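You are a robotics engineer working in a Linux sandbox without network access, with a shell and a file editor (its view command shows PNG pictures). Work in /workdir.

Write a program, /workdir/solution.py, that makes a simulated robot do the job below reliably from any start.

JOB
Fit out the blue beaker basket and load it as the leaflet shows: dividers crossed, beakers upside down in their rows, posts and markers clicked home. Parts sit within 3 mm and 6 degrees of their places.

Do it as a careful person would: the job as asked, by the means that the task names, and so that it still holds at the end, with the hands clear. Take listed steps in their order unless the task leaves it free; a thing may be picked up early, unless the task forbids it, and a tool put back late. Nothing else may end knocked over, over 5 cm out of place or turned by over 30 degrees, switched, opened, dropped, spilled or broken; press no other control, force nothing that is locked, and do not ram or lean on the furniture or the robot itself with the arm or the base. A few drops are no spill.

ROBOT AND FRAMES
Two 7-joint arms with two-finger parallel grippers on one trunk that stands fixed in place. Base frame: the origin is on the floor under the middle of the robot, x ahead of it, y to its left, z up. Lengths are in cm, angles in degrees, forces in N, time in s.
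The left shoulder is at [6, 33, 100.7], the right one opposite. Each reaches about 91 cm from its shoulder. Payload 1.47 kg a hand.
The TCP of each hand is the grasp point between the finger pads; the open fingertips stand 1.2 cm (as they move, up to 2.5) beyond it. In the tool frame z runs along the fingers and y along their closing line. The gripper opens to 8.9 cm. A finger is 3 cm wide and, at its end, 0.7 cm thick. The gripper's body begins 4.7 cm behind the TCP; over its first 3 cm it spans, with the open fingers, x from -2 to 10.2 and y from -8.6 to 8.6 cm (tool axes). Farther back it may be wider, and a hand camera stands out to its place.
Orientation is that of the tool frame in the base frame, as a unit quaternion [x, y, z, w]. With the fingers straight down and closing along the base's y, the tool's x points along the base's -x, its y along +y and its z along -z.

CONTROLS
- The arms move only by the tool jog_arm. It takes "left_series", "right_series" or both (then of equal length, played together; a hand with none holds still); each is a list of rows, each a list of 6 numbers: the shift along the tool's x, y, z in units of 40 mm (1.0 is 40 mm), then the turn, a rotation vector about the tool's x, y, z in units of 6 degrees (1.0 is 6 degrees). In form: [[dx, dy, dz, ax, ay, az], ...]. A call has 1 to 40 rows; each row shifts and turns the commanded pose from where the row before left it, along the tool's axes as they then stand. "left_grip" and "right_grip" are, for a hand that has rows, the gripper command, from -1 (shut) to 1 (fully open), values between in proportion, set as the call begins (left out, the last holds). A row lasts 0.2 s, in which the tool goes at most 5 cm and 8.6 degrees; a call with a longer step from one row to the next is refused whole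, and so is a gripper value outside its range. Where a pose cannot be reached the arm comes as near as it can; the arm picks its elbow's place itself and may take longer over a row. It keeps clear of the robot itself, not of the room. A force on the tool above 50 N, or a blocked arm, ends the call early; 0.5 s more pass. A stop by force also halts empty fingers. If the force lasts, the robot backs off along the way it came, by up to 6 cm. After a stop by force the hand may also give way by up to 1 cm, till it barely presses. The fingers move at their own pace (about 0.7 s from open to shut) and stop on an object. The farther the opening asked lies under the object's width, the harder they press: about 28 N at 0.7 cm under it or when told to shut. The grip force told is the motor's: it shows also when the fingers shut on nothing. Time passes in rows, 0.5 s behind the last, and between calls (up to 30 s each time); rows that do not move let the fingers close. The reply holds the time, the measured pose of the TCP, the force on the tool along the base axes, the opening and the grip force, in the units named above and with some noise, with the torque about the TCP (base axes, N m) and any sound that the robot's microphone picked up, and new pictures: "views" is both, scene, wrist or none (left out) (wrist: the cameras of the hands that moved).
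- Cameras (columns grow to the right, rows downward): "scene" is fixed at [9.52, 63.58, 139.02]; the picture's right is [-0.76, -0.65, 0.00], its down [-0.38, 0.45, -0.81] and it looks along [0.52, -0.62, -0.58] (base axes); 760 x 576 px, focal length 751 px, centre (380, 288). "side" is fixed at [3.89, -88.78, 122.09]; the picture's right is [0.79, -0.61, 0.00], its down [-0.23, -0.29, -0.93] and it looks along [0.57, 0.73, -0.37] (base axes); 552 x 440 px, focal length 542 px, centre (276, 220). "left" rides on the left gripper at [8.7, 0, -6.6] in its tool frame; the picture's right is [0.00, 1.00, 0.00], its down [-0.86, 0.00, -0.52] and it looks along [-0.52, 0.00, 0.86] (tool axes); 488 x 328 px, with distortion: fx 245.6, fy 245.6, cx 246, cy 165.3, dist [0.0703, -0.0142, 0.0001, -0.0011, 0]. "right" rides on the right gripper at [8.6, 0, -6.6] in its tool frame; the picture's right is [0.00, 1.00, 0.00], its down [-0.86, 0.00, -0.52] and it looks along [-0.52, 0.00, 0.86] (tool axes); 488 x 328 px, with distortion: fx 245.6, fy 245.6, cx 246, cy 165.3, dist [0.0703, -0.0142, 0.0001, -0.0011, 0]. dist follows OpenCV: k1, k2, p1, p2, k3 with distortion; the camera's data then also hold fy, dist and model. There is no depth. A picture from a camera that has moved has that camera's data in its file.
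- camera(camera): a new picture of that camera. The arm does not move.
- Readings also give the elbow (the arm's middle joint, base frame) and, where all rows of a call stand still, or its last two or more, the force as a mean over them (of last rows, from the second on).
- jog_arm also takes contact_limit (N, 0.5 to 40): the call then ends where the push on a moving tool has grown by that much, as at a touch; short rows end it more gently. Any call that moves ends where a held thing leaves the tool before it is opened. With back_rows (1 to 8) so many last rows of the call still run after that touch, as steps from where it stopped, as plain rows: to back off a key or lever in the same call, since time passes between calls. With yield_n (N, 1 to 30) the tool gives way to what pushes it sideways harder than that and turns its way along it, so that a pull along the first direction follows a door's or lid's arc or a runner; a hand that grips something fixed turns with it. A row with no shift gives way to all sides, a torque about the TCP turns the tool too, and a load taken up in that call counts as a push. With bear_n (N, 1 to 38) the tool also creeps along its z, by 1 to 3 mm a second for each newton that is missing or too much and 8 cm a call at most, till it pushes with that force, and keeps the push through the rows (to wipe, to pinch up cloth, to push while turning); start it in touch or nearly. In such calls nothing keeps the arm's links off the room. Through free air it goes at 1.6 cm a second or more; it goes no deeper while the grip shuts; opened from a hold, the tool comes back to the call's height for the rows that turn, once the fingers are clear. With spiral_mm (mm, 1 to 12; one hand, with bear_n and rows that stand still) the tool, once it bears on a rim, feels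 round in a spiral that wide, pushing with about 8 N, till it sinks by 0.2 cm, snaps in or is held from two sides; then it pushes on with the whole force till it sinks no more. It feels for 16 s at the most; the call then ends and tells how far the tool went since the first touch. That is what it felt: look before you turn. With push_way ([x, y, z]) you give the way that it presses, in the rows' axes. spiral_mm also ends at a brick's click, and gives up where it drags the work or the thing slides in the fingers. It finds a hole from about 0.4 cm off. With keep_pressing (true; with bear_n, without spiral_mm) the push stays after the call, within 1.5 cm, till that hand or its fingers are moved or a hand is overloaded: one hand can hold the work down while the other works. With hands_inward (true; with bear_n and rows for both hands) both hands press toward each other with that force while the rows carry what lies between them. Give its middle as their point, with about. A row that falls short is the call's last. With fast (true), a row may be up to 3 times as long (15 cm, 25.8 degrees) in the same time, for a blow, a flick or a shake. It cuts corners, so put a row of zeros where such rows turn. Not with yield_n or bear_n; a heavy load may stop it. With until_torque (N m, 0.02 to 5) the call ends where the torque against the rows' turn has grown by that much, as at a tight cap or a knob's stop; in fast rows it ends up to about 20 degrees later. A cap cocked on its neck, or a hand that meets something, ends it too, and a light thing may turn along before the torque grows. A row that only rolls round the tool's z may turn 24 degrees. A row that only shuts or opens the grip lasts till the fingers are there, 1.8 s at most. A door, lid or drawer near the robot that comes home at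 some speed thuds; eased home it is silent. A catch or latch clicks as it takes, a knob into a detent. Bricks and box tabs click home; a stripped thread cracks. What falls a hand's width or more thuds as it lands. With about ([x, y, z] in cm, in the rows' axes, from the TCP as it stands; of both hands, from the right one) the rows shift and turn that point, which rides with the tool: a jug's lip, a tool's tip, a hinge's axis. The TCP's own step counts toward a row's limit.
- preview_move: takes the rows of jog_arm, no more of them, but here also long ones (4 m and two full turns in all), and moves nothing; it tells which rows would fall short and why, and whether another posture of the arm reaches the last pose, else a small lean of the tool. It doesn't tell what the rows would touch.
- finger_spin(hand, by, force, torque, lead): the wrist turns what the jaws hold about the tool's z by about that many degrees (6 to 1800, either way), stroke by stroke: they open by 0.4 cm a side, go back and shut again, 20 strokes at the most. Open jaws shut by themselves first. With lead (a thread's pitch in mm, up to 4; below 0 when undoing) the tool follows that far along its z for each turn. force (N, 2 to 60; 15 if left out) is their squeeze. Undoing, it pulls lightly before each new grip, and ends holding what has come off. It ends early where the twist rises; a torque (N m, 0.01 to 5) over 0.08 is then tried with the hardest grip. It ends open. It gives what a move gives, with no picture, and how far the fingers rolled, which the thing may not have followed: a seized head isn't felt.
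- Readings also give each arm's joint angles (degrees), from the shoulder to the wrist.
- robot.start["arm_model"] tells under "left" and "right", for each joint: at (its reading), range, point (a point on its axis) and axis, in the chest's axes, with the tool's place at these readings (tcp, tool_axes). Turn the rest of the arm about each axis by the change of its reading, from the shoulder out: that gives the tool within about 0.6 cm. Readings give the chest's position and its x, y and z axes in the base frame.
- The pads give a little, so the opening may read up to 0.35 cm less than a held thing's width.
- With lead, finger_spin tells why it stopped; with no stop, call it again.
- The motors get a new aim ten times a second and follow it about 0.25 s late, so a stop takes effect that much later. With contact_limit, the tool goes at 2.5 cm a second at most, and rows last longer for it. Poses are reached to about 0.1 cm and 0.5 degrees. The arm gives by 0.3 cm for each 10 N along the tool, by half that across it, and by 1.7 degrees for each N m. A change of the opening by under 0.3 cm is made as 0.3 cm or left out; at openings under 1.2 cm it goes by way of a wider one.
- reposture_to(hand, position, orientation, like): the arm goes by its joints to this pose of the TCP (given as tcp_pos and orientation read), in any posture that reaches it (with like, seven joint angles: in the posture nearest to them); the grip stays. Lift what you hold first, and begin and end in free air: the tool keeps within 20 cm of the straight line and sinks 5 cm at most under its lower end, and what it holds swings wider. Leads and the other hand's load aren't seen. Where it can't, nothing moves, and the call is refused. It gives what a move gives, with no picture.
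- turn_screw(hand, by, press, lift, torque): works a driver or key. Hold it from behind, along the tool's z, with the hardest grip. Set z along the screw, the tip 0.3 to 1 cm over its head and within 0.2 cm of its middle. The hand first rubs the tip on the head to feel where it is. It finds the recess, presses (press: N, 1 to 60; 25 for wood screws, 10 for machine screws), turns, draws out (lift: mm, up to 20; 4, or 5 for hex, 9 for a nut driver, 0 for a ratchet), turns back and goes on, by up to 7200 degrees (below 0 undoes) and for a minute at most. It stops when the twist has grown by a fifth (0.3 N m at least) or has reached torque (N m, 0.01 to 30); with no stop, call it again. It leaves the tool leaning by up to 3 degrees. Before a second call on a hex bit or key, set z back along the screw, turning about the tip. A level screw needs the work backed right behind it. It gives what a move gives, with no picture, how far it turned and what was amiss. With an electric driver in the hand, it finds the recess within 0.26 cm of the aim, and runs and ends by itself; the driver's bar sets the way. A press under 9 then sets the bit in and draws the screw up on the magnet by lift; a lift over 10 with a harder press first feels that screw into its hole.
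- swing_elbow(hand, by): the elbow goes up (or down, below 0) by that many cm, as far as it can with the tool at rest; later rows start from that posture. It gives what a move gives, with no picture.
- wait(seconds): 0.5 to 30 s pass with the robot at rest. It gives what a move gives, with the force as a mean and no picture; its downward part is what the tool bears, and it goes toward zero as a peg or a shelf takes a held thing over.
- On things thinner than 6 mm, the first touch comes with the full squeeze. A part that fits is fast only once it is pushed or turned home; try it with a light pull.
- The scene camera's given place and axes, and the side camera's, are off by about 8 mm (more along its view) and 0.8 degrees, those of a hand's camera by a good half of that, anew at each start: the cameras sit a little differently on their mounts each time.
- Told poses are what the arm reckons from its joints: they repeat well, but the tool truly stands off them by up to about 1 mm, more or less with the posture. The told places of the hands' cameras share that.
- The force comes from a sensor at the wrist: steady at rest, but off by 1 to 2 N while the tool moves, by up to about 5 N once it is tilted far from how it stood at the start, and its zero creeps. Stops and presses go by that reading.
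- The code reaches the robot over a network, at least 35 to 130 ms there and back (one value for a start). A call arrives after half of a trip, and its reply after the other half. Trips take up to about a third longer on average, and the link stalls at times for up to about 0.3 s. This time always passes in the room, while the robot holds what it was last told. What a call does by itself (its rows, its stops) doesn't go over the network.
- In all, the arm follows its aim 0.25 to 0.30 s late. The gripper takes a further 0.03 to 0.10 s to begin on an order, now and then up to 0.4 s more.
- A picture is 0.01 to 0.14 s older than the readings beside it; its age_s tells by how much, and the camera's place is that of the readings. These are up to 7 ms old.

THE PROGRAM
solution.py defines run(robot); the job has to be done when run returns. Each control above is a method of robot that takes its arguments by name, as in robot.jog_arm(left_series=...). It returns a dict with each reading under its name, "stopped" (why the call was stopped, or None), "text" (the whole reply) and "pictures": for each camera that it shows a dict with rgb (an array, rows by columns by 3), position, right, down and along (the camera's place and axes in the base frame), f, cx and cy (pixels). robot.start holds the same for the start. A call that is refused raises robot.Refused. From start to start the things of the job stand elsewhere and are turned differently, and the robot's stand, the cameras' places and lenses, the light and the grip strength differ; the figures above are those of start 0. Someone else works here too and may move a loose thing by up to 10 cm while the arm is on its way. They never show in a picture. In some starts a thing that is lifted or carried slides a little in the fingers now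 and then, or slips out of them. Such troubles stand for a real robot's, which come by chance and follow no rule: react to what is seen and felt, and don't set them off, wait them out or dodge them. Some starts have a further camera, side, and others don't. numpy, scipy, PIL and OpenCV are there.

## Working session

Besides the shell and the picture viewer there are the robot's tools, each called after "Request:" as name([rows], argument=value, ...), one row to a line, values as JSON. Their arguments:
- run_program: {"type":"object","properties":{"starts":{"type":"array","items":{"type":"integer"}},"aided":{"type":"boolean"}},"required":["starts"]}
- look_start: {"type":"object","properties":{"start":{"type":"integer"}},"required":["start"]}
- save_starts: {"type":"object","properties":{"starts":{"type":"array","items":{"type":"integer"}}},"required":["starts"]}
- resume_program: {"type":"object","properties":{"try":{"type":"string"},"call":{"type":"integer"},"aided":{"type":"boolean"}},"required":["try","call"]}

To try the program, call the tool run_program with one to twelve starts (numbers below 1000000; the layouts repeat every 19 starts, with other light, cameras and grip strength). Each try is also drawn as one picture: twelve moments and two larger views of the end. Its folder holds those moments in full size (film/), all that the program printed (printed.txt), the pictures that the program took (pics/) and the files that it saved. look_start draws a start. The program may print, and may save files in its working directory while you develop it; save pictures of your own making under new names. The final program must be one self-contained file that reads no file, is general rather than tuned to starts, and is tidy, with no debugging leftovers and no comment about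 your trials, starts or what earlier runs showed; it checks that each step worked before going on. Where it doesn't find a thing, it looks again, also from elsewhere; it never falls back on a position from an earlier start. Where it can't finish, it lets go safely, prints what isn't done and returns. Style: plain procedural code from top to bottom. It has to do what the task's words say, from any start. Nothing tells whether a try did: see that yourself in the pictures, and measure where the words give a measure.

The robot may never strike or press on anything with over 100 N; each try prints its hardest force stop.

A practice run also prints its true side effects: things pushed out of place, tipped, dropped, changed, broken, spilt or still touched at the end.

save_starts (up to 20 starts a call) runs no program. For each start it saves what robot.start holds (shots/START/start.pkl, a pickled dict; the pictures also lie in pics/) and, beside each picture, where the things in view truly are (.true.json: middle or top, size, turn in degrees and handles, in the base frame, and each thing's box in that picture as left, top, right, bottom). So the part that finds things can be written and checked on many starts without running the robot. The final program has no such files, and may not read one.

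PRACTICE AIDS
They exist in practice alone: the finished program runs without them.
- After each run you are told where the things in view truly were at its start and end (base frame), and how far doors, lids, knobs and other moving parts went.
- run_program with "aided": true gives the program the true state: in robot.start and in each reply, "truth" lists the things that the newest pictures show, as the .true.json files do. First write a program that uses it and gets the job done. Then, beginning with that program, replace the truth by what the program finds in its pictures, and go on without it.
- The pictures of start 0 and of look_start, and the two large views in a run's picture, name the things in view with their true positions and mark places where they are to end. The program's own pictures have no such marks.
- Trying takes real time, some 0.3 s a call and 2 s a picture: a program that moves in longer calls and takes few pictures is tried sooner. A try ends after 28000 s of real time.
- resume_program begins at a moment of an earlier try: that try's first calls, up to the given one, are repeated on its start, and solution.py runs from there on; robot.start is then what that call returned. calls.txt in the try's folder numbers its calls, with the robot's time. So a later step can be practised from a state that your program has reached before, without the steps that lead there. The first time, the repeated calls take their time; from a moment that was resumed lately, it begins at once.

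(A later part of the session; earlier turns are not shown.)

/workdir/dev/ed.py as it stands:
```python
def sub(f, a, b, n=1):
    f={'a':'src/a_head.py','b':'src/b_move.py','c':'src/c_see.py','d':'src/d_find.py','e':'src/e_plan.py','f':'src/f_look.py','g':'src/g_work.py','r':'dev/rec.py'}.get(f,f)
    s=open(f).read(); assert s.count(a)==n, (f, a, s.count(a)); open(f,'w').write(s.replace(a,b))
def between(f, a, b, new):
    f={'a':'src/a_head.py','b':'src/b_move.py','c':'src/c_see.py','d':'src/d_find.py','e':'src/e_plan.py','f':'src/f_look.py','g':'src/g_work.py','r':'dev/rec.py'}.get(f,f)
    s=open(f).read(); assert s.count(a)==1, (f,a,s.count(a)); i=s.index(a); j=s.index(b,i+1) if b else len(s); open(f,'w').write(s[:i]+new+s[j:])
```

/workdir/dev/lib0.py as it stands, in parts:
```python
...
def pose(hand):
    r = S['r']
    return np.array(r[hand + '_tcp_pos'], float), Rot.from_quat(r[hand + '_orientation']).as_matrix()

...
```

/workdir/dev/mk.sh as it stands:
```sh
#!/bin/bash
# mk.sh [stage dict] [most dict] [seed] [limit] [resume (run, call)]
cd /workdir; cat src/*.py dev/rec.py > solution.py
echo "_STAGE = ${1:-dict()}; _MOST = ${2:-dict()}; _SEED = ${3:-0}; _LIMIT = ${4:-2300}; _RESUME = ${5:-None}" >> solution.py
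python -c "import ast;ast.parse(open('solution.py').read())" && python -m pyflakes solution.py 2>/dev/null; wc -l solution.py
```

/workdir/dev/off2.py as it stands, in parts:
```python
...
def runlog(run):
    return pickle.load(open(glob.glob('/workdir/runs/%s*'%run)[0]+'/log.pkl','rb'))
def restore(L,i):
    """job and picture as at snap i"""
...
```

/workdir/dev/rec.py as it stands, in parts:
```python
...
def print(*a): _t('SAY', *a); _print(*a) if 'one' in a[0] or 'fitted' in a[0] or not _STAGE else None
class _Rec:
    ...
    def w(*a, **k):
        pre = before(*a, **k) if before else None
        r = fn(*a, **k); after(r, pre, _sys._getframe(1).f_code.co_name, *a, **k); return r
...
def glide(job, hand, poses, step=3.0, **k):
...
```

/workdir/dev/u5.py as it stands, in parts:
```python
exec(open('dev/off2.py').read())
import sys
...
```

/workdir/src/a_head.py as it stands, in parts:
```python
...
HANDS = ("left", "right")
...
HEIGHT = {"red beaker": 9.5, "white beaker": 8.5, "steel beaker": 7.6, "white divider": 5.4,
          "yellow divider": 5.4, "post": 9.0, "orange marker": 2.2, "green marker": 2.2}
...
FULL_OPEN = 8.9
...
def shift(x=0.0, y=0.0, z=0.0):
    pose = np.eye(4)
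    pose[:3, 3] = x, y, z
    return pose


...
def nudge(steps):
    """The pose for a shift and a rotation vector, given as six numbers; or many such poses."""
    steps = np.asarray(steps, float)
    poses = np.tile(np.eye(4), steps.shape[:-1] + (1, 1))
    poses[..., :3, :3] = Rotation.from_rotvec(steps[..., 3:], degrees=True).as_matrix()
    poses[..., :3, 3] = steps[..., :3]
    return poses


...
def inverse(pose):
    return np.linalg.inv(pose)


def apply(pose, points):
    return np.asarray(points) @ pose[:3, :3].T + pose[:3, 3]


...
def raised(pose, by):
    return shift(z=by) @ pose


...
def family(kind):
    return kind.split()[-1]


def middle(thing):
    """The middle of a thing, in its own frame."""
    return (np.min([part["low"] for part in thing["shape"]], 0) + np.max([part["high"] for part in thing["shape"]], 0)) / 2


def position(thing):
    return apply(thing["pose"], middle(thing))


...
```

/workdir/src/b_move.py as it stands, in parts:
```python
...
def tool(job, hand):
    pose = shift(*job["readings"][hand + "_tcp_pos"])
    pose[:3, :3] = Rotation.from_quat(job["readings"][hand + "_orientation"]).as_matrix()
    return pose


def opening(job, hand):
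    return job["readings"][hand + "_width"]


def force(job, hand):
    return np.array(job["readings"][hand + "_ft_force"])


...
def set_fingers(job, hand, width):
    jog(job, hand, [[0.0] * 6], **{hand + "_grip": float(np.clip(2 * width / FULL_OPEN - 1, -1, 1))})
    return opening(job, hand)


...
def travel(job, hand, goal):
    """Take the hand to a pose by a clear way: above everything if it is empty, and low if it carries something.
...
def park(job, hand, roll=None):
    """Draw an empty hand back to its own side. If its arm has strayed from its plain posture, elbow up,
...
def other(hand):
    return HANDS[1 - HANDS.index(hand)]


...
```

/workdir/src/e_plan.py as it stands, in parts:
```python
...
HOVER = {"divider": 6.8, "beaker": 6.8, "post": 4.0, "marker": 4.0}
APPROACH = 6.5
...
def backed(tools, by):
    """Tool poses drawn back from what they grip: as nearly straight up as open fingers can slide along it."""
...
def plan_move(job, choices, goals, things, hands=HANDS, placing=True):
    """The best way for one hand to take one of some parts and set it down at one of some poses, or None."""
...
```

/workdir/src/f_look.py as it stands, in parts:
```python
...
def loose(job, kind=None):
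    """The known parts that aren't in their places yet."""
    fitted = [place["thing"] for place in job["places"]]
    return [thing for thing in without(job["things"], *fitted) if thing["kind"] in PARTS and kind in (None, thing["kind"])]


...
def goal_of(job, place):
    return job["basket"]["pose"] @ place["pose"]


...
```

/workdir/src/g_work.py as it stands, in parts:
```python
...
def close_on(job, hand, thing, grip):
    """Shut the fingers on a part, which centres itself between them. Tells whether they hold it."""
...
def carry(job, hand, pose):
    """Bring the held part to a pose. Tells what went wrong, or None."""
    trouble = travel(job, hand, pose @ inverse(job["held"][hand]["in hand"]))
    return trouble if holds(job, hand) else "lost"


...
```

Request:
run_program(starts=[2,3,7,9,14,18], aided=true)

```text
start 2: the program ran to its end; ended at 0 s after 0 calls; force stops 0; side effects: none; picture: runs/013_start2/film.png
truly, at the start (base frame, cm): beaker basket middle [56.8, 5.0, 76.2], turned -90.0 degrees; yellow divider middle [56.2, -31.9, 77.3], turned -90.0 degrees; white divider middle [52.2, -31.9, 77.3], turned -90.0 degrees; yellow divider middle [48.2, -31.9, 77.3], turned -90.0 degrees; white divider middle [44.2, -31.9, 77.3], turned -90.0 degrees; red beaker middle [62.6, 34.5, 79.2], turned 90.0 degrees; red beaker middle [53.4, 43.0, 79.2], turned 90.0 degrees; red beaker middle [71.8, 26.0, 79.2], turned 90.0 degrees; white beaker middle [53.4, 26.0, 78.7], turned 90.0 degrees; white beaker middle [71.8, 43.0, 78.7], turned 90.0 degrees; white beaker middle [62.6, 43.0, 78.7], turned 90.0 degrees; steel beaker middle [71.8, 34.5, 78.2], turned 90.0 degrees; steel beaker middle [62.6, 26.0, 78.2], turned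 90.0 degrees; steel beaker middle [53.4, 34.5, 78.2], turned 90.0 degrees; stacking post middle [44.0, 45.0, 79.1], turned 91.0 degrees; stacking post middle [44.1, 40.8, 79.1], turned 91.0 degrees
truly, at the end (base frame, cm): beaker basket middle [56.8, 5.0, 76.2], turned -90.0 degrees; yellow divider middle [56.2, -31.9, 77.3], turned -90.0 degrees; white divider middle [52.2, -31.9, 77.3], turned -90.0 degrees; yellow divider middle [48.2, -31.9, 77.3], turned -90.0 degrees; white divider middle [44.2, -31.9, 77.3], turned -90.0 degrees; red beaker middle [62.6, 34.5, 79.2], turned 90.0 degrees; red beaker middle [53.4, 43.0, 79.2], turned 90.0 degrees; red beaker middle [71.8, 26.0, 79.2], turned 90.0 degrees; white beaker middle [53.4, 26.0, 78.7], turned 90.0 degrees; white beaker middle [71.8, 43.0, 78.7], turned 90.0 degrees; white beaker middle [62.6, 43.0, 78.7], turned 90.0 degrees; steel beaker middle [71.8, 34.5, 78.2], turned 90.0 degrees; steel beaker middle [62.6, 26.0, 78.2], turned 90.0 degrees; steel beaker middle [53.4, 34.5, 78.2], turned 90.0 degrees; stacking post middle [44.0, 45.0, 79.1], turned 91.0 degrees; stacking post middle [44.1, 40.8, 79.1], turned 91.0 degrees
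^^^
  File "solution.py", line 57, in nudge
    poses[..., :3, :3] = Rotation.from_rotvec(steps[..., 3:], degrees=True).as_matrix()
                         ~~~~~~~~~~~~~~~~~~~~^^^^^^^^^^^^^^^^^^^^^^^^^^^^^^
  File "scipy/spatial/transform/_rotation.pyx", line 1280, in scipy.spatial.transform._rotation.Rotation.from_rotvec
ValueError: Expected `rot_vec` to have shape (3,) or (N, 3), got (8, 2, 3)

cpu 1 real 1 pics 0

start 3: the program ran to its end; ended at 0 s after 0 calls; force stops 0; side effects: none; picture: runs/013_start3/film.png
truly, at the start (base frame, cm): beaker basket middle [51.8, 5.0, 76.2], turned -90.0 degrees; yellow divider middle [47.3, -25.1, 77.3], turned -81.0 degrees; white divider middle [43.4, -25.7, 77.3], turned -81.0 degrees; yellow divider middle [39.4, -26.3, 77.3], turned -81.0 degrees; white divider middle [35.5, -26.9, 77.3], turned -81.0 degrees; red beaker middle [57.6, 34.5, 79.2], turned 90.0 degrees; red beaker middle [48.4, 43.0, 79.2], turned 90.0 degrees; red beaker middle [66.8, 26.0, 79.2], turned 90.0 degrees; white beaker middle [48.4, 26.0, 78.7], turned 90.0 degrees; white beaker middle [66.8, 43.0, 78.7], turned 90.0 degrees; white beaker middle [57.6, 43.0, 78.7], turned 90.0 degrees; steel beaker middle [66.8, 34.5, 78.2], turned 90.0 degrees; steel beaker middle [57.6, 26.0, 78.2], turned 90.0 degrees; steel beaker middle [48.4, 34.5, 78.2], turned 90.0 degrees; stacking post middle [39.0, 44.6, 79.1], turned 87.0 degrees; stacking post middle [38.8, 40.4, 79.1], turned 87.0 degrees
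truly, at the end (base frame, cm): beaker basket middle [51.8, 5.0, 76.2], turned -90.0 degrees; yellow divider middle [47.3, -25.1, 77.3], turned -81.0 degrees; white divider middle [43.4, -25.7, 77.3], turned -81.0 degrees; yellow divider middle [39.4, -26.3, 77.3], turned -81.0 degrees; white divider middle [35.5, -26.9, 77.3], turned -81.0 degrees; red beaker middle [57.6, 34.5, 79.2], turned 90.0 degrees; red beaker middle [48.4, 43.0, 79.2], turned 90.0 degrees; red beaker middle [66.8, 26.0, 79.2], turned 90.0 degrees; white beaker middle [48.4, 26.0, 78.7], turned 90.0 degrees; white beaker middle [66.8, 43.0, 78.7], turned 90.0 degrees; white beaker middle [57.6, 43.0, 78.7], turned 90.0 degrees; steel beaker middle [66.8, 34.5, 78.2], turned 90.0 degrees; steel beaker middle [57.6, 26.0, 78.2], turned 90.0 degrees; steel beaker middle [48.4, 34.5, 78.2], turned 90.0 degrees; stacking post middle [39.0, 44.6, 79.1], turned 87.0 degrees; stacking post middle [38.8, 40.4, 79.1], turned 87.0 degrees
^^^
  File "solution.py", line 57, in nudge
    poses[..., :3, :3] = Rotation.from_rotvec(steps[..., 3:], degrees=True).as_matrix()
                         ~~~~~~~~~~~~~~~~~~~~^^^^^^^^^^^^^^^^^^^^^^^^^^^^^^
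  File "scipy/spatial/transform/_rotation.pyx", line 1280, in scipy.spatial.transform._rotation.Rotation.from_rotvec
ValueError: Expected `rot_vec` to have shape (3,) or (N, 3), got (8, 2, 3)

cpu 1 real 1 pics 0

start 7: the program ran to its end; ended at 0 s after 0 calls; force stops 0; side effects: none; picture: runs/013_start7/film.png
truly, at the start (base frame, cm): beaker basket middle [61.8, 5.0, 76.2], turned -90.0 degrees; yellow divider middle [59.0, -31.0, 77.3], turned -89.0 degrees; white divider middle [55.0, -31.1, 77.3], turned -89.0 degrees; yellow divider middle [51.0, -31.2, 77.3], turned -89.0 degrees; white divider middle [47.0, -31.3, 77.3], turned -89.0 degrees; red beaker middle [68.4, 34.9, 79.2], turned 91.0 degrees; red beaker middle [59.1, 43.3, 79.2], turned 91.0 degrees; red beaker middle [77.6, 26.5, 79.2], turned 91.0 degrees; white beaker middle [59.2, 26.3, 78.7], turned 91.0 degrees; white beaker middle [77.5, 43.5, 78.7], turned 91.0 degrees; white beaker middle [68.3, 43.4, 78.7], turned 91.0 degrees; steel beaker middle [77.6, 35.0, 78.2], turned 91.0 degrees; steel beaker middle [68.4, 26.4, 78.2], turned 91.0 degrees; steel beaker middle [59.2, 34.8, 78.2], turned 91.0 degrees; stacking post middle [48.8, 43.6, 79.1], turned 89.0 degrees; stacking post middle [48.8, 39.4, 79.1], turned 89.0 degrees
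truly, at the end (base frame, cm): beaker basket middle [61.8, 5.0, 76.2], turned -90.0 degrees; yellow divider middle [59.0, -31.0, 77.3], turned -89.0 degrees; white divider middle [55.0, -31.1, 77.3], turned -89.0 degrees; yellow divider middle [51.0, -31.2, 77.3], turned -89.0 degrees; white divider middle [47.0, -31.3, 77.3], turned -89.0 degrees; red beaker middle [68.4, 34.9, 79.2], turned 91.0 degrees; red beaker middle [59.1, 43.3, 79.2], turned 91.0 degrees; red beaker middle [77.6, 26.5, 79.2], turned 91.0 degrees; white beaker middle [59.2, 26.3, 78.7], turned 91.0 degrees; white beaker middle [77.5, 43.5, 78.7], turned 91.0 degrees; white beaker middle [68.3, 43.4, 78.7], turned 91.0 degrees; steel beaker middle [77.6, 35.0, 78.2], turned 91.0 degrees; steel beaker middle [68.4, 26.4, 78.2], turned 91.0 degrees; steel beaker middle [59.2, 34.8, 78.2], turned 91.0 degrees; stacking post middle [48.8, 43.6, 79.1], turned 89.0 degrees; stacking post middle [48.8, 39.4, 79.1], turned 89.0 degrees
^^^
  File "solution.py", line 57, in nudge
    poses[..., :3, :3] = Rotation.from_rotvec(steps[..., 3:], degrees=True).as_matrix()
                         ~~~~~~~~~~~~~~~~~~~~^^^^^^^^^^^^^^^^^^^^^^^^^^^^^^
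  File "scipy/spatial/transform/_rotation.pyx", line 1280, in scipy.spatial.transform._rotation.Rotation.from_rotvec
ValueError: Expected `rot_vec` to have shape (3,) or (N, 3), got (8, 2, 3)

cpu 1 real 1 pics 0

start 9: the program ran to its end; ended at 0 s after 0 calls; force stops 0; side effects: none; picture: runs/013_start9/film.png
truly, at the start (base frame, cm): beaker basket middle [51.8, 10.0, 76.2], turned -90.0 degrees; yellow divider middle [48.0, -23.9, 77.3], turned -105.0 degrees; white divider middle [44.1, -22.9, 77.3], turned -105.0 degrees; yellow divider middle [40.3, -21.9, 77.3], turned -105.0 degrees; white divider middle [36.4, -20.8, 77.3], turned -105.0 degrees; red beaker middle [57.6, 39.5, 79.2], turned 90.0 degrees; red beaker middle [48.4, 48.0, 79.2], turned 90.0 degrees; red beaker middle [66.8, 31.0, 79.2], turned 90.0 degrees; white beaker middle [48.4, 31.0, 78.7], turned 90.0 degrees; white beaker middle [66.8, 48.0, 78.7], turned 90.0 degrees; white beaker middle [57.6, 48.0, 78.7], turned 90.0 degrees; steel beaker middle [66.8, 39.5, 78.2], turned 90.0 degrees; steel beaker middle [57.6, 31.0, 78.2], turned 90.0 degrees; steel beaker middle [48.4, 39.5, 78.2], turned 90.0 degrees; stacking post middle [37.7, 49.5, 79.1], turned 90.0 degrees; stacking post middle [37.7, 45.3, 79.1], turned 90.0 degrees
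truly, at the end (base frame, cm): beaker basket middle [51.8, 10.0, 76.2], turned -90.0 degrees; yellow divider middle [48.0, -23.9, 77.3], turned -105.0 degrees; white divider middle [44.1, -22.9, 77.3], turned -105.0 degrees; yellow divider middle [40.3, -21.9, 77.3], turned -105.0 degrees; white divider middle [36.4, -20.8, 77.3], turned -105.0 degrees; red beaker middle [57.6, 39.5, 79.2], turned 90.0 degrees; red beaker middle [48.4, 48.0, 79.2], turned 90.0 degrees; red beaker middle [66.8, 31.0, 79.2], turned 90.0 degrees; white beaker middle [48.4, 31.0, 78.7], turned 90.0 degrees; white beaker middle [66.8, 48.0, 78.7], turned 90.0 degrees; white beaker middle [57.6, 48.0, 78.7], turned 90.0 degrees; steel beaker middle [66.8, 39.5, 78.2], turned 90.0 degrees; steel beaker middle [57.6, 31.0, 78.2], turned 90.0 degrees; steel beaker middle [48.4, 39.5, 78.2], turned 90.0 degrees; stacking post middle [37.7, 49.5, 79.1], turned 90.0 degrees; stacking post middle [37.7, 45.3, 79.1], turned 90.0 degrees
^^^
  File "solution.py", line 57, in nudge
    poses[..., :3, :3] = Rotation.from_rotvec(steps[..., 3:], degrees=True).as_matrix()
                         ~~~~~~~~~~~~~~~~~~~~^^^^^^^^^^^^^^^^^^^^^^^^^^^^^^
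  File "scipy/spatial/transform/_rotation.pyx", line 1280, in scipy.spatial.transform._rotation.Rotation.from_rotvec
ValueError: Expected `rot_vec` to have shape (3,) or (N, 3), got (8, 1, 3)

cpu 1 real 1 pics 0

start 14: the program ran to its end; ended at 0 s after 0 calls; force stops 0; side effects: none; picture: runs/013_start14/film.png
truly, at the start (base frame, cm): beaker basket middle [56.8, 0.0, 76.2], turned -90.0 degrees; yellow divider middle [52.0, -35.1, 77.3], turned -79.0 degrees; white divider middle [48.1, -35.9, 77.3], turned -79.0 degrees; yellow divider middle [44.2, -36.6, 77.3], turned -79.0 degrees; white divider middle [40.2, -37.3, 77.3], turned -79.0 degrees; red beaker middle [61.8, 29.2, 79.2], turned 89.0 degrees; red beaker middle [52.8, 37.9, 79.2], turned 89.0 degrees; red beaker middle [70.8, 20.5, 79.2], turned 89.0 degrees; white beaker middle [52.4, 20.9, 78.7], turned 89.0 degrees; white beaker middle [71.2, 37.5, 78.7], turned 89.0 degrees; white beaker middle [62.0, 37.7, 78.7], turned 89.0 degrees; steel beaker middle [71.0, 29.0, 78.2], turned 89.0 degrees; steel beaker middle [61.6, 20.7, 78.2], turned 89.0 degrees; steel beaker middle [52.6, 29.4, 78.2], turned 89.0 degrees; stacking post middle [42.7, 39.5, 79.1], turned 90.0 degrees; stacking post middle [42.7, 35.3, 79.1], turned 90.0 degrees
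truly, at the end (base frame, cm): beaker basket middle [56.8, 0.0, 76.2], turned -90.0 degrees; yellow divider middle [52.0, -35.1, 77.3], turned -79.0 degrees; white divider middle [48.1, -35.9, 77.3], turned -79.0 degrees; yellow divider middle [44.2, -36.6, 77.3], turned -79.0 degrees; white divider middle [40.2, -37.3, 77.3], turned -79.0 degrees; red beaker middle [61.8, 29.2, 79.2], turned 89.0 degrees; red beaker middle [52.8, 37.9, 79.2], turned 89.0 degrees; red beaker middle [70.8, 20.5, 79.2], turned 89.0 degrees; white beaker middle [52.4, 20.9, 78.7], turned 89.0 degrees; white beaker middle [71.2, 37.5, 78.7], turned 89.0 degrees; white beaker middle [62.0, 37.7, 78.7], turned 89.0 degrees; steel beaker middle [71.0, 29.0, 78.2], turned 89.0 degrees; steel beaker middle [61.6, 20.7, 78.2], turned 89.0 degrees; steel beaker middle [52.6, 29.4, 78.2], turned 89.0 degrees; stacking post middle [42.7, 39.5, 79.1], turned 90.0 degrees; stacking post middle [42.7, 35.3, 79.1], turned 90.0 degrees
^^^
  File "solution.py", line 57, in nudge
    poses[..., :3, :3] = Rotation.from_rotvec(steps[..., 3:], degrees=True).as_matrix()
                         ~~~~~~~~~~~~~~~~~~~~^^^^^^^^^^^^^^^^^^^^^^^^^^^^^^
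  File "scipy/spatial/transform/_rotation.pyx", line 1280, in scipy.spatial.transform._rotation.Rotation.from_rotvec
ValueError: Expected `rot_vec` to have shape (3,) or (N, 3), got (8, 2, 3)

cpu 1 real 1 pics 0

start 18: the program ran to its end; ended at 0 s after 0 calls; force stops 0; side effects: none; picture: runs/013_start18/film.png
truly, at the start (base frame, cm): beaker basket middle [40.8, -4.2, 76.2], turned -90.0 degrees; yellow divider middle [40.8, -39.5, 77.3], turned -84.0 degrees; white divider middle [36.8, -39.9, 77.3], turned -84.0 degrees; yellow divider middle [32.8, -40.3, 77.3], turned -84.0 degrees; white divider middle [28.8, -40.7, 77.3], turned -84.0 degrees; red beaker middle [49.5, 24.4, 79.2], turned 90.0 degrees; red beaker middle [40.3, 32.9, 79.2], turned 90.0 degrees; red beaker middle [58.7, 15.9, 79.2], turned 90.0 degrees; white beaker middle [40.3, 15.9, 78.7], turned 90.0 degrees; white beaker middle [58.7, 32.9, 78.7], turned 90.0 degrees; white beaker middle [49.5, 32.9, 78.7], turned 90.0 degrees; steel beaker middle [58.7, 24.4, 78.2], turned 90.0 degrees; steel beaker middle [49.5, 15.9, 78.2], turned 90.0 degrees; steel beaker middle [40.3, 24.4, 78.2], turned 90.0 degrees; stacking post middle [27.7, 34.5, 79.1], turned 90.0 degrees; stacking post middle [27.7, 30.3, 79.1], turned 90.0 degrees
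truly, at the end (base frame, cm): beaker basket middle [40.8, -4.2, 76.2], turned -90.0 degrees; yellow divider middle [40.8, -39.5, 77.3], turned -84.0 degrees; white divider middle [36.8, -39.9, 77.3], turned -84.0 degrees; yellow divider middle [32.8, -40.3, 77.3], turned -84.0 degrees; white divider middle [28.8, -40.7, 77.3], turned -84.0 degrees; red beaker middle [49.5, 24.4, 79.2], turned 90.0 degrees; red beaker middle [40.3, 32.9, 79.2], turned 90.0 degrees; red beaker middle [58.7, 15.9, 79.2], turned 90.0 degrees; white beaker middle [40.3, 15.9, 78.7], turned 90.0 degrees; white beaker middle [58.7, 32.9, 78.7], turned 90.0 degrees; white beaker middle [49.5, 32.9, 78.7], turned 90.0 degrees; steel beaker middle [58.7, 24.4, 78.2], turned 90.0 degrees; steel beaker middle [49.5, 15.9, 78.2], turned 90.0 degrees; steel beaker middle [40.3, 24.4, 78.2], turned 90.0 degrees; stacking post middle [27.7, 34.5, 79.1], turned 90.0 degrees; stacking post middle [27.7, 30.3, 79.1], turned 90.0 degrees
^^^
  File "solution.py", line 57, in nudge
    poses[..., :3, :3] = Rotation.from_rotvec(steps[..., 3:], degrees=True).as_matrix()
                         ~~~~~~~~~~~~~~~~~~~~^^^^^^^^^^^^^^^^^^^^^^^^^^^^^^
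  File "scipy/spatial/transform/_rotation.pyx", line 1280, in scipy.spatial.transform._rotation.Rotation.from_rotvec
ValueError: Expected `rot_vec` to have shape (3,) or (N, 3), got (8, 2, 3)

cpu 1 real 1 pics 0
```

```bash
cd /workdir; python - <<'E'
exec(open('dev/ed.py').read())
sub('a','''    steps = np.asarray(steps, float)
    poses = np.tile(np.eye(4), steps.shape[:-1] + (1, 1))
    poses[..., :3, :3] = Rotation.from_rotvec(steps[..., 3:], degrees=True).as_matrix()
    poses[..., :3, 3] = steps[..., :3]
    return poses
''','''    flat = np.array(steps, float).reshape(-1, 6)
    poses = np.tile(np.eye(4), (len(flat), 1, 1))
    poses[:, :3, :3] = Rotation.from_rotvec(flat[:, 3:], degrees=True).as_matrix()
    poses[:, :3, 3] = flat[:, :3]
    return poses.reshape(np.shape(steps)[:-1] + (4, 4))
''')
E
cat > dev/mock.py <<'E'
exec(open('dev/off2.py').read())
class Mock:
    class Refused(Exception): pass
    def __init__(s,job): s.job=job; s.pose={h:tool(job,h) for h in HANDS}; s.rows=0; s.path=[]; s.w={h:opening(job,h) for h in HANDS}
    def reply(s):
        r={'stopped':None,'text':''}
        for h in HANDS:
            r[h+'_tcp_pos']=s.pose[h][:3,3].tolist(); r[h+'_orientation']=Rotation.from_matrix(s.pose[h][:3,:3]).as_quat().tolist(); r[h+'_width']=s.w[h]; r[h+'_ft_force']=[0,0,0]
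        return r
    def jog_arm(s,**k):
        for h in HANDS:
            for row in k.get(h+'_series',[]):
                s.pose[h]=s.pose[h]@nudge(np.array(row)*[4,4,4,6,6,6]); s.rows+=1
                t=s.job['held'][h]
                if t is not None: s.path.append(apply(s.pose[h]@t['in hand'],middle(t)))
            if h+'_grip' in k: s.w[h]=(k[h+'_grip']+1)/2*FULL_OPEN
        return s.reply()
    def preview_move(s,**k): return {'text':''}
    def reposture_to(s,hand,position,orientation,like):
        s.pose[hand]=shift(*position); s.pose[hand][:3,:3]=Rotation.from_quat(orientation).as_matrix(); return s.reply()
E
cat > dev/m1.py <<'E'
exec(open('dev/mock.py').read())
for run in ('010_start19','010_start37','011_start45'):
    L=runlog(run)
    for i,e in enumerate(L[2]):
        if e['who']!='take': continue
        job,p=restore(L,i); job['robot']=Mock(job)
        place=next(q for q in job['places'] if q['thing'] is None)
        if not loose(job,place['kind']): continue
        t0=time.time()
        plan=plan_move(job,loose(job,place['kind']),[goal_of(job,place)],job['things'],(p['camera'],))
        if not plan: print(run,i,'no plan'); continue
        h=plan['hand']; th=plan['thing']; th['pose']=plan['start']; g=plan['grip']
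        park(job,other(h)); set_fingers(job,h,g['open']); a=travel(job,h,backed(th['pose']@g['pose'],APPROACH)); glide(job,h,[th['pose']@g['pose']])
        close_on(job,h,th,g); set_fingers(job,h,g['width']); glide(job,h,[raised(job['aim'][h],3)]); job['robot'].path=[]; r0=job['robot'].rows
        b=carry(job,h,raised(plan['end'],HOVER[family(th['kind'])])); P=np.array(job['robot'].path or [position(th)])
        ins=apply(inverse(job['table']['pose']),P)
        print(run,i,th['kind'],a,b,'rows',job['robot'].rows-r0,'inset %.1f..%.1f min %.1f  zmax %.1f'%(ins[0,0],ins[-1,0],ins[:,0].min(),ins[:,2].max()-HEIGHT[th['kind']]/2),'t %.1f'%(time.time()-t0))
E
python dev/m1.py 2>&1 | tail -62
```

```text
010_start19 38 white beaker None None rows 19 inset 35.8..22.1 min 22.1  zmax 9.4 t 0.4
010_start19 41 steel beaker None None rows 21 inset 26.5..14.1 min 14.1  zmax 10.5 t 0.6
010_start19 44 steel beaker None None rows 19 inset 17.4..14.1 min 14.1  zmax 7.5 t 0.4
010_start19 47 steel beaker None None rows 21 inset 35.8..14.1 min 14.1  zmax 10.4 t 0.8
010_start19 50 post None None rows 29 inset 6.2..35.4 min 6.2  zmax 11.6 t 0.8
010_start19 53 post None None rows 17 inset 6.5..35.2 min 6.5  zmax 6.0 t 0.3
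010_start19 56 post None None rows 27 inset 6.8..9.1 min 6.8  zmax 7.6 t 0.1
010_start19 58 post None None rows 16 inset 7.6..9.0 min 7.6  zmax 6.0 t 0.1
010_start19 60 orange marker None None rows 8 inset 4.7..8.3 min 4.7  zmax 7.0 t 2.0
010_start19 62 green marker None None rows 9 inset 4.7..8.2 min 4.7  zmax 7.0 t 1.9
010_start19 68 red beaker None None rows 4 inset 30.1..30.3 min 30.1  zmax 7.5 t 0.1
010_start37 11 white divider None None rows 19 inset 16.6..25.0 min 16.6  zmax 7.7 t 0.1
010_start37 14 white divider None None rows 19 inset 8.8..17.0 min 8.8  zmax 7.6 t 0.2
010_start37 17 yellow divider None None rows 19 inset 20.6..21.1 min 15.8  zmax 7.7 t 0.1
010_start37 20 yellow divider None None rows 19 inset 12.6..21.2 min 12.6  zmax 8.7 t 0.1
010_start37 23 red beaker None None rows 19 inset 29.4..29.1 min 29.1  zmax 9.4 t 0.1
010_start37 26 red beaker None None rows 21 inset 20.2..29.1 min 20.2  zmax 10.5 t 0.1
010_start37 29 red beaker None None rows 9 inset 38.5..29.1 min 29.1  zmax 7.3 t 0.1
010_start37 32 white beaker None None rows 19 inset 20.1..21.0 min 20.1  zmax 7.5 t 0.3
010_start37 35 white beaker None None rows 21 inset 29.4..21.1 min 21.1  zmax 11.4 t 0.3
010_start37 38 white beaker None None rows 20 inset 38.6..21.1 min 21.1  zmax 9.4 t 0.2
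010_start37 41 white beaker None None rows 5 inset 21.1..21.4 min 21.1  zmax 7.5 t 0.4
010_start37 44 white beaker None None rows 5 inset 21.0..21.4 min 21.0  zmax 7.5 t 0.4
010_start37 49 white beaker None None rows 4 inset 21.7..21.1 min 21.1  zmax 7.5 t 0.4
010_start37 52 steel beaker None None rows 21 inset 29.3..13.0 min 13.0  zmax 11.5 t 0.5
010_start37 55 steel beaker None None rows 21 inset 20.2..13.0 min 13.0  zmax 10.5 t 0.5
010_start37 58 steel beaker None None rows 21 inset 38.7..13.1 min 13.1  zmax 10.4 t 0.4
010_start37 61 post None None rows 21 inset 7.5..34.1 min 7.5  zmax 11.6 t 0.5
010_start37 63 post None None rows 16 inset 9.2..34.2 min 9.2  zmax 6.0 t 0.1
010_start37 65 post None None rows 19 inset 7.6..7.8 min 7.6  zmax 7.6 t 0.2
010_start37 69 post None None rows 16 inset 7.8..8.1 min 7.8  zmax 6.0 t 0.1
010_start37 72 orange marker None None rows 17 inset 3.2..7.1 min 3.2  zmax 7.0 t 2.4
010_start37 76 steel beaker None None rows 4 inset 13.0..13.0 min 13.0  zmax 7.5 t 0.4
010_start37 79 orange marker None None rows 17 inset 3.2..7.0 min 3.2  zmax 7.0 t 2.3
010_start37 81 green marker None None rows 3 inset 2.7..7.3 min 2.7  zmax 7.0 t 2.0
011_start45 11 white divider None None rows 19 inset 6.9..25.9 min 6.9  zmax 7.7 t 0.2
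011_start45 14 white divider None None rows 19 inset 14.9..17.9 min 14.9  zmax 7.7 t 0.1
011_start45 17 yellow divider None None rows 19 inset 18.9..21.9 min 14.7  zmax 8.7 t 0.2
011_start45 20 yellow divider None None rows 21 inset 10.9..21.8 min 10.9  zmax 10.7 t 0.2
011_start45 23 red beaker None None rows 19 inset 37.4..30.0 min 30.0  zmax 7.5 t 0.2
011_start45 33 red beaker None None rows 21 inset 28.1..30.0 min 28.1  zmax 11.4 t 0.2
011_start45 36 red beaker None None rows 11 inset 33.9..29.9 min 29.9  zmax 9.4 t 0.2
011_start45 39 red beaker None None rows 21 inset 18.7..29.9 min 18.7  zmax 10.4 t 0.1
011_start45 42 white beaker None None rows 19 inset 19.0..22.0 min 19.0  zmax 7.5 t 0.4
011_start45 45 white beaker None None rows 4 inset 21.7..22.0 min 21.7  zmax 7.5 t 0.4
011_start45 48 white beaker None None rows 21 inset 28.0..21.9 min 21.9  zmax 10.4 t 0.4
011_start45 51 white beaker None None rows 28 inset 37.2..21.9 min 21.9  zmax 9.4 t 0.4
011_start45 54 white beaker None None rows 4 inset 21.7..22.0 min 21.7  zmax 7.5 t 0.4
011_start45 57 steel beaker None None rows 21 inset 28.2..14.1 min 14.1  zmax 10.4 t 0.7
011_start45 60 steel beaker None None rows 4 inset 13.7..14.0 min 13.7  zmax 7.5 t 0.5
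011_start45 63 steel beaker None None rows 21 inset 28.2..13.8 min 13.8  zmax 10.4 t 0.5
011_start45 66 steel beaker None None rows 11 inset 18.9..13.9 min 13.9  zmax 7.4 t 0.8
011_start45 69 post None None rows 29 inset 8.6..35.3 min 8.6  zmax 11.6 t 0.7
011_start45 77 post None None rows 37 inset 8.4..35.1 min 8.4  zmax 11.6 t 0.8
011_start45 80 post None None rows 16 inset 10.2..34.9 min 10.2  zmax 6.0 t 0.1
011_start45 82 post None None rows 27 inset 8.7..9.5 min 8.7  zmax 7.6 t 0.7
011_start45 85 post None None rows 9 inset 10.4..8.9 min 8.9  zmax 6.0 t 0.1
011_start45 87 orange marker None None rows 8 inset 4.7..8.5 min 4.7  zmax 7.0 t 2.4
011_start45 89 green marker None None rows 16 inset 3.8..8.2 min 3.8  zmax 7.0 t 2.5
011_start45 115 steel beaker None None rows 4 inset 14.4..14.2 min 14.2  zmax 7.6 t 0.4
011_start45 148 white beaker None None rows 4 inset 22.2..22.4 min 22.2  zmax 7.7 t 0.3
011_start45 155 steel beaker None None rows 4 inset 14.4..14.1 min 14.1  zmax 7.6 t 0.4
```

```bash
cd /workdir; dev/mk.sh "dict(beaker=.15,marker=.9)" "dict(marker=2,beaker=1)" 1 2600
```

```text
2115 solution.py
```

Request:
run_program(starts=[2,3,7,9,14,18], aided=true)

```text
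start 2: the program ran to its end; ended at 1246 s after 712 calls; force stops 0; side effects: green marker on the floor; picture: runs/014_start2/film.png
truly, at the start (base frame, cm): beaker basket middle [56.8, 5.0, 76.2], turned -90.0 degrees; yellow divider middle [56.2, -31.9, 77.3], turned -90.0 degrees; white divider middle [52.2, -31.9, 77.3], turned -90.0 degrees; yellow divider middle [48.2, -31.9, 77.3], turned -90.0 degrees; white divider middle [44.2, -31.9, 77.3], turned -90.0 degrees; red beaker middle [62.6, 34.5, 79.2], turned 90.0 degrees; red beaker middle [53.4, 43.0, 79.2], turned 90.0 degrees; red beaker middle [71.8, 26.0, 79.2], turned 90.0 degrees; white beaker middle [53.4, 26.0, 78.7], turned 90.0 degrees; white beaker middle [71.8, 43.0, 78.7], turned 90.0 degrees; white beaker middle [62.6, 43.0, 78.7], turned 90.0 degrees; steel beaker middle [71.8, 34.5, 78.2], turned 90.0 degrees; steel beaker middle [62.6, 26.0, 78.2], turned 90.0 degrees; steel beaker middle [53.4, 34.5, 78.2], turned 90.0 degrees; stacking post middle [44.0, 45.0, 79.1], turned 91.0 degrees; stacking post middle [44.1, 40.8, 79.1], turned 91.0 degrees
truly, at the end (base frame, cm): beaker basket middle [57.0, 5.0, 76.2], turned -89.0 degrees; yellow divider middle [57.5, 1.0, 77.2], turned 1.0 degrees; white divider middle [53.4, 5.0, 77.2], turned -89.0 degrees; yellow divider middle [57.4, 9.0, 77.2], turned 1.0 degrees; white divider middle [61.4, 5.1, 77.2], turned -89.0 degrees; red beaker middle [65.4, 5.3, 79.3], turned 61.0 degrees; red beaker middle [65.3, 13.2, 79.3], turned 61.0 degrees; red beaker middle [65.5, -2.8, 79.3], turned 62.0 degrees; white beaker middle [57.3, -2.9, 78.8], turned 61.0 degrees; white beaker middle [57.2, 13.1, 78.8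], turned 61.0 degrees; white beaker middle [57.3, 5.1, 78.8], turned 51.0 degrees; steel beaker middle [49.3, 12.9, 78.3], turned 71.0 degrees; steel beaker middle [49.3, -3.1, 78.3], turned 61.0 degrees; steel beaker middle [49.3, 5.0, 78.3], turned 54.0 degrees; stacking post middle [44.1, 18.1, 80.5], turned 52.0 degrees; stacking post middle [44.4, -8.2, 80.5], turned 32.0 degrees
Not done: green marker
err mm 1111121211211--22
cpu 116 real 1082 pics 133

start 3: the program ran to its end; ended at 2099 s after 1154 calls; force stops 0; side effects: none; picture: runs/014_start3/film.png
truly, at the start (base frame, cm): beaker basket middle [51.8, 5.0, 76.2], turned -90.0 degrees; yellow divider middle [47.3, -25.1, 77.3], turned -81.0 degrees; white divider middle [43.4, -25.7, 77.3], turned -81.0 degrees; yellow divider middle [39.4, -26.3, 77.3], turned -81.0 degrees; white divider middle [35.5, -26.9, 77.3], turned -81.0 degrees; red beaker middle [57.6, 34.5, 79.2], turned 90.0 degrees; red beaker middle [48.4, 43.0, 79.2], turned 90.0 degrees; red beaker middle [66.8, 26.0, 79.2], turned 90.0 degrees; white beaker middle [48.4, 26.0, 78.7], turned 90.0 degrees; white beaker middle [66.8, 43.0, 78.7], turned 90.0 degrees; white beaker middle [57.6, 43.0, 78.7], turned 90.0 degrees; steel beaker middle [66.8, 34.5, 78.2], turned 90.0 degrees; steel beaker middle [57.6, 26.0, 78.2], turned 90.0 degrees; steel beaker middle [48.4, 34.5, 78.2], turned 90.0 degrees; stacking post middle [39.0, 44.6, 79.1], turned 87.0 degrees; stacking post middle [38.8, 40.4, 79.1], turned 87.0 degrees
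truly, at the end (base frame, cm): beaker basket middle [51.3, 5.3, 76.2], turned -89.0 degrees; yellow divider middle [51.7, 1.2, 77.2], turned 1.0 degrees; white divider middle [55.7, 5.4, 77.2], turned -89.0 degrees; yellow divider middle [51.5, 9.3, 77.2], turned 1.0 degrees; white divider middle [47.7, 5.2, 77.2], turned -89.0 degrees; red beaker middle [59.8, -2.6, 79.3], turned 50.0 degrees; red beaker middle [59.5, 13.5, 79.3], turned 59.0 degrees; red beaker middle [59.7, 5.4, 79.3], turned 71.0 degrees; white beaker middle [51.8, -2.8, 78.8], turned 61.0 degrees; white beaker middle [51.5, 13.2, 78.8], turned 58.0 degrees; white beaker middle [51.6, 5.2, 78.8], turned 50.0 degrees; steel beaker middle [43.3, 13.2, 78.3], turned -114.0 degrees; steel beaker middle [43.7, 5.1, 78.3], turned 53.0 degrees; steel beaker middle [43.5, -2.9, 78.3], turned 41.0 degrees; stacking post middle [65.0, -7.7, 80.5], turned 58.0 degrees; stacking post middle [38.2, 18.2, 80.5], turned 49.0 degrees
steel beaker: stopped in row 8 (left hand): the arm was blocked; the commanded pose is now the measured one
Not done: orange marker
err mm 11111111122121--1
cpu 191 real 1807 pics 209

start 7: the program ran to its end; ended at 1535 s after 848 calls; force stops 0; side effects: none; picture: runs/014_start7/film.png
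truly, at the start (base frame, cm): beaker basket middle [61.8, 5.0, 76.2], turned -90.0 degrees; yellow divider middle [59.0, -31.0, 77.3], turned -89.0 degrees; white divider middle [55.0, -31.1, 77.3], turned -89.0 degrees; yellow divider middle [51.0, -31.2, 77.3], turned -89.0 degrees; white divider middle [47.0, -31.3, 77.3], turned -89.0 degrees; red beaker middle [68.4, 34.9, 79.2], turned 91.0 degrees; red beaker middle [59.1, 43.3, 79.2], turned 91.0 degrees; red beaker middle [77.6, 26.5, 79.2], turned 91.0 degrees; white beaker middle [59.2, 26.3, 78.7], turned 91.0 degrees; white beaker middle [77.5, 43.5, 78.7], turned 91.0 degrees; white beaker middle [68.3, 43.4, 78.7], turned 91.0 degrees; steel beaker middle [77.6, 35.0, 78.2], turned 91.0 degrees; steel beaker middle [68.4, 26.4, 78.2], turned 91.0 degrees; steel beaker middle [59.2, 34.8, 78.2], turned 91.0 degrees; stacking post middle [48.8, 43.6, 79.1], turned 89.0 degrees; stacking post middle [48.8, 39.4, 79.1], turned 89.0 degrees
truly, at the end (base frame, cm): beaker basket middle [62.1, 5.2, 76.2], turned -89.0 degrees; yellow divider middle [62.4, 1.3, 77.2], turned 1.0 degrees; white divider middle [58.4, 5.2, 77.2], turned -89.0 degrees; yellow divider middle [62.3, 9.2, 77.2], turned 1.0 degrees; white divider middle [66.4, 5.3, 77.2], turned -89.0 degrees; red beaker middle [70.4, 5.3, 79.3], turned 71.0 degrees; red beaker middle [70.3, 13.4, 79.3], turned 61.0 degrees; red beaker middle [70.6, -2.7, 79.3], turned 72.0 degrees; white beaker middle [62.4, -2.8, 78.8], turned 61.0 degrees; white beaker middle [62.3, 13.2, 78.8], turned -29.0 degrees; white beaker middle [62.4, 5.2, 78.8], turned 51.0 degrees; steel beaker middle [54.2, 13.1, 78.3], turned 111.0 degrees; steel beaker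 middle [54.4, -2.9, 78.3], turned 56.0 degrees; steel beaker middle [54.4, 5.3, 78.3], turned -90.0 degrees; stacking post middle [49.1, 18.2, 80.5], turned 60.0 degrees; stacking post middle [49.4, -8.1, 80.5], turned 39.0 degrees
Not done: green marker
err mm 1121111211221--11
cpu 135 real 1344 pics 156

start 9: the program ran to its end; ended at 1708 s after 965 calls; force stops 0; side effects: orange marker on the floor; picture: runs/014_start9/film.png
truly, at the start (base frame, cm): beaker basket middle [51.8, 10.0, 76.2], turned -90.0 degrees; yellow divider middle [48.0, -23.9, 77.3], turned -105.0 degrees; white divider middle [44.1, -22.9, 77.3], turned -105.0 degrees; yellow divider middle [40.3, -21.9, 77.3], turned -105.0 degrees; white divider middle [36.4, -20.8, 77.3], turned -105.0 degrees; red beaker middle [57.6, 39.5, 79.2], turned 90.0 degrees; red beaker middle [48.4, 48.0, 79.2], turned 90.0 degrees; red beaker middle [66.8, 31.0, 79.2], turned 90.0 degrees; white beaker middle [48.4, 31.0, 78.7], turned 90.0 degrees; white beaker middle [66.8, 48.0, 78.7], turned 90.0 degrees; white beaker middle [57.6, 48.0, 78.7], turned 90.0 degrees; steel beaker middle [66.8, 39.5, 78.2], turned 90.0 degrees; steel beaker middle [57.6, 31.0, 78.2], turned 90.0 degrees; steel beaker middle [48.4, 39.5, 78.2], turned 90.0 degrees; stacking post middle [37.7, 49.5, 79.1], turned 90.0 degrees; stacking post middle [37.7, 45.3, 79.1], turned 90.0 degrees
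truly, at the end (base frame, cm): beaker basket middle [53.8, 9.0, 76.2], turned -90.0 degrees; yellow divider middle [54.1, 5.0, 77.2], turned 0.0 degrees; white divider middle [50.2, 9.1, 77.2], turned -90.0 degrees; yellow divider middle [54.2, 13.1, 77.2], turned 0.0 degrees; white divider middle [58.2, 9.0, 77.2], turned -90.0 degrees; red beaker middle [62.0, 1.0, 79.3], turned 53.0 degrees; red beaker middle [62.2, 17.1, 79.3], turned 50.0 degrees; red beaker middle [62.1, 9.0, 79.3], turned 70.0 degrees; white beaker middle [54.0, 1.0, 78.8], turned 59.0 degrees; white beaker middle [54.1, 17.1, 78.8], turned 60.0 degrees; white beaker middle [54.0, 9.1, 78.8], turned 49.0 degrees; steel beaker middle [46.3, 17.2, 78.3], turned 59.0 degrees; steel beaker middle [46.1, 1.1, 78.3], turned 49.0 degrees; steel beaker middle [46.1, 9.1, 78.3], turned 54.0 degrees; stacking post middle [41.1, 22.3, 80.5], turned 52.0 degrees; stacking post middle [40.9, -4.0, 80.5], turned 20.0 degrees
Not done: orange marker
err mm 1101101211213--22
cpu 185 real 1551 pics 182

start 14: the program ran to its end; ended at 1158 s after 681 calls; force stops 0; side effects: none; picture: runs/014_start14/film.png
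truly, at the start (base frame, cm): beaker basket middle [56.8, 0.0, 76.2], turned -90.0 degrees; yellow divider middle [52.0, -35.1, 77.3], turned -79.0 degrees; white divider middle [48.1, -35.9, 77.3], turned -79.0 degrees; yellow divider middle [44.2, -36.6, 77.3], turned -79.0 degrees; white divider middle [40.2, -37.3, 77.3], turned -79.0 degrees; red beaker middle [61.8, 29.2, 79.2], turned 89.0 degrees; red beaker middle [52.8, 37.9, 79.2], turned 89.0 degrees; red beaker middle [70.8, 20.5, 79.2], turned 89.0 degrees; white beaker middle [52.4, 20.9, 78.7], turned 89.0 degrees; white beaker middle [71.2, 37.5, 78.7], turned 89.0 degrees; white beaker middle [62.0, 37.7, 78.7], turned 89.0 degrees; steel beaker middle [71.0, 29.0, 78.2], turned 89.0 degrees; steel beaker middle [61.6, 20.7, 78.2], turned 89.0 degrees; steel beaker middle [52.6, 29.4, 78.2], turned 89.0 degrees; stacking post middle [42.7, 39.5, 79.1], turned 90.0 degrees; stacking post middle [42.7, 35.3, 79.1], turned 90.0 degrees
truly, at the end (base frame, cm): beaker basket middle [56.8, 0.3, 76.2], turned -90.0 degrees; yellow divider middle [57.1, -3.7, 77.2], turned 0.0 degrees; white divider middle [53.1, 0.2, 77.2], turned -90.0 degrees; yellow divider middle [57.1, 4.3, 77.2], turned 0.0 degrees; white divider middle [61.1, 0.3, 77.2], turned -90.0 degrees; red beaker middle [65.2, 0.4, 79.3], turned 59.0 degrees; red beaker middle [65.2, 8.4, 79.3], turned 59.0 degrees; red beaker middle [65.1, -7.7, 79.3], turned 30.0 degrees; white beaker middle [57.2, -7.7, 78.8], turned 70.0 degrees; white beaker middle [57.1, 8.4, 78.8], turned 60.0 degrees; white beaker middle [57.2, 0.3, 78.8], turned 48.0 degrees; steel beaker middle [49.1, 8.3, 78.3], turned 58.0 degrees; steel beaker middle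 [49.0, -7.6, 78.3], turned 59.0 degrees; steel beaker middle [49.1, 0.3, 78.3], turned 24.0 degrees; stacking post middle [44.0, 13.4, 80.5], turned 51.0 degrees; stacking post middle [44.0, -12.9, 80.5], turned 41.0 degrees
The basket is fitted out and loaded.
err mm 0100101111101--11
cpu 92 real 1020 pics 108

start 18: the program ran to its end; ended at 1365 s after 781 calls; force stops 0; side effects: none; picture: runs/014_start18/film.png
truly, at the start (base frame, cm): beaker basket middle [40.8, -4.2, 76.2], turned -90.0 degrees; yellow divider middle [40.8, -39.5, 77.3], turned -84.0 degrees; white divider middle [36.8, -39.9, 77.3], turned -84.0 degrees; yellow divider middle [32.8, -40.3, 77.3], turned -84.0 degrees; white divider middle [28.8, -40.7, 77.3], turned -84.0 degrees; red beaker middle [49.5, 24.4, 79.2], turned 90.0 degrees; red beaker middle [40.3, 32.9, 79.2], turned 90.0 degrees; red beaker middle [58.7, 15.9, 79.2], turned 90.0 degrees; white beaker middle [40.3, 15.9, 78.7], turned 90.0 degrees; white beaker middle [58.7, 32.9, 78.7], turned 90.0 degrees; white beaker middle [49.5, 32.9, 78.7], turned 90.0 degrees; steel beaker middle [58.7, 24.4, 78.2], turned 90.0 degrees; steel beaker middle [49.5, 15.9, 78.2], turned 90.0 degrees; steel beaker middle [40.3, 24.4, 78.2], turned 90.0 degrees; stacking post middle [27.7, 34.5, 79.1], turned 90.0 degrees; stacking post middle [27.7, 30.3, 79.1], turned 90.0 degrees
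truly, at the end (base frame, cm): beaker basket middle [40.9, -4.4, 76.2], turned -90.0 degrees; yellow divider middle [41.2, -8.3, 77.2], turned 0.0 degrees; white divider middle [45.2, -4.4, 77.2], turned -90.0 degrees; yellow divider middle [41.2, -0.4, 77.2], turned 0.0 degrees; white divider middle [37.2, -4.3, 77.2], turned -90.0 degrees; red beaker middle [49.3, -12.4, 79.3], turned -168.0 degrees; red beaker middle [49.3, -4.3, 79.3], turned 49.0 degrees; red beaker middle [49.2, 3.7, 79.3], turned 91.0 degrees; white beaker middle [41.1, -12.4, 78.8], turned 61.0 degrees; white beaker middle [41.2, 3.7, 78.8], turned -30.0 degrees; white beaker middle [41.1, -4.3, 78.8], turned 40.0 degrees; steel beaker middle [33.2, 3.8, 78.3], turned -20.0 degrees; steel beaker middle [33.2, -12.4, 78.3], turned 69.0 degrees; steel beaker middle [33.2, -4.2, 78.3], turned 47.0 degrees; stacking post middle [54.4, -17.6, 80.5], turned 109.0 degrees; stacking post middle [28.1, 8.8, 80.5], turned 79.0 degrees
The basket is fitted out and loaded.
err mm 01101111111211--1
cpu 92 real 1170 pics 124
```

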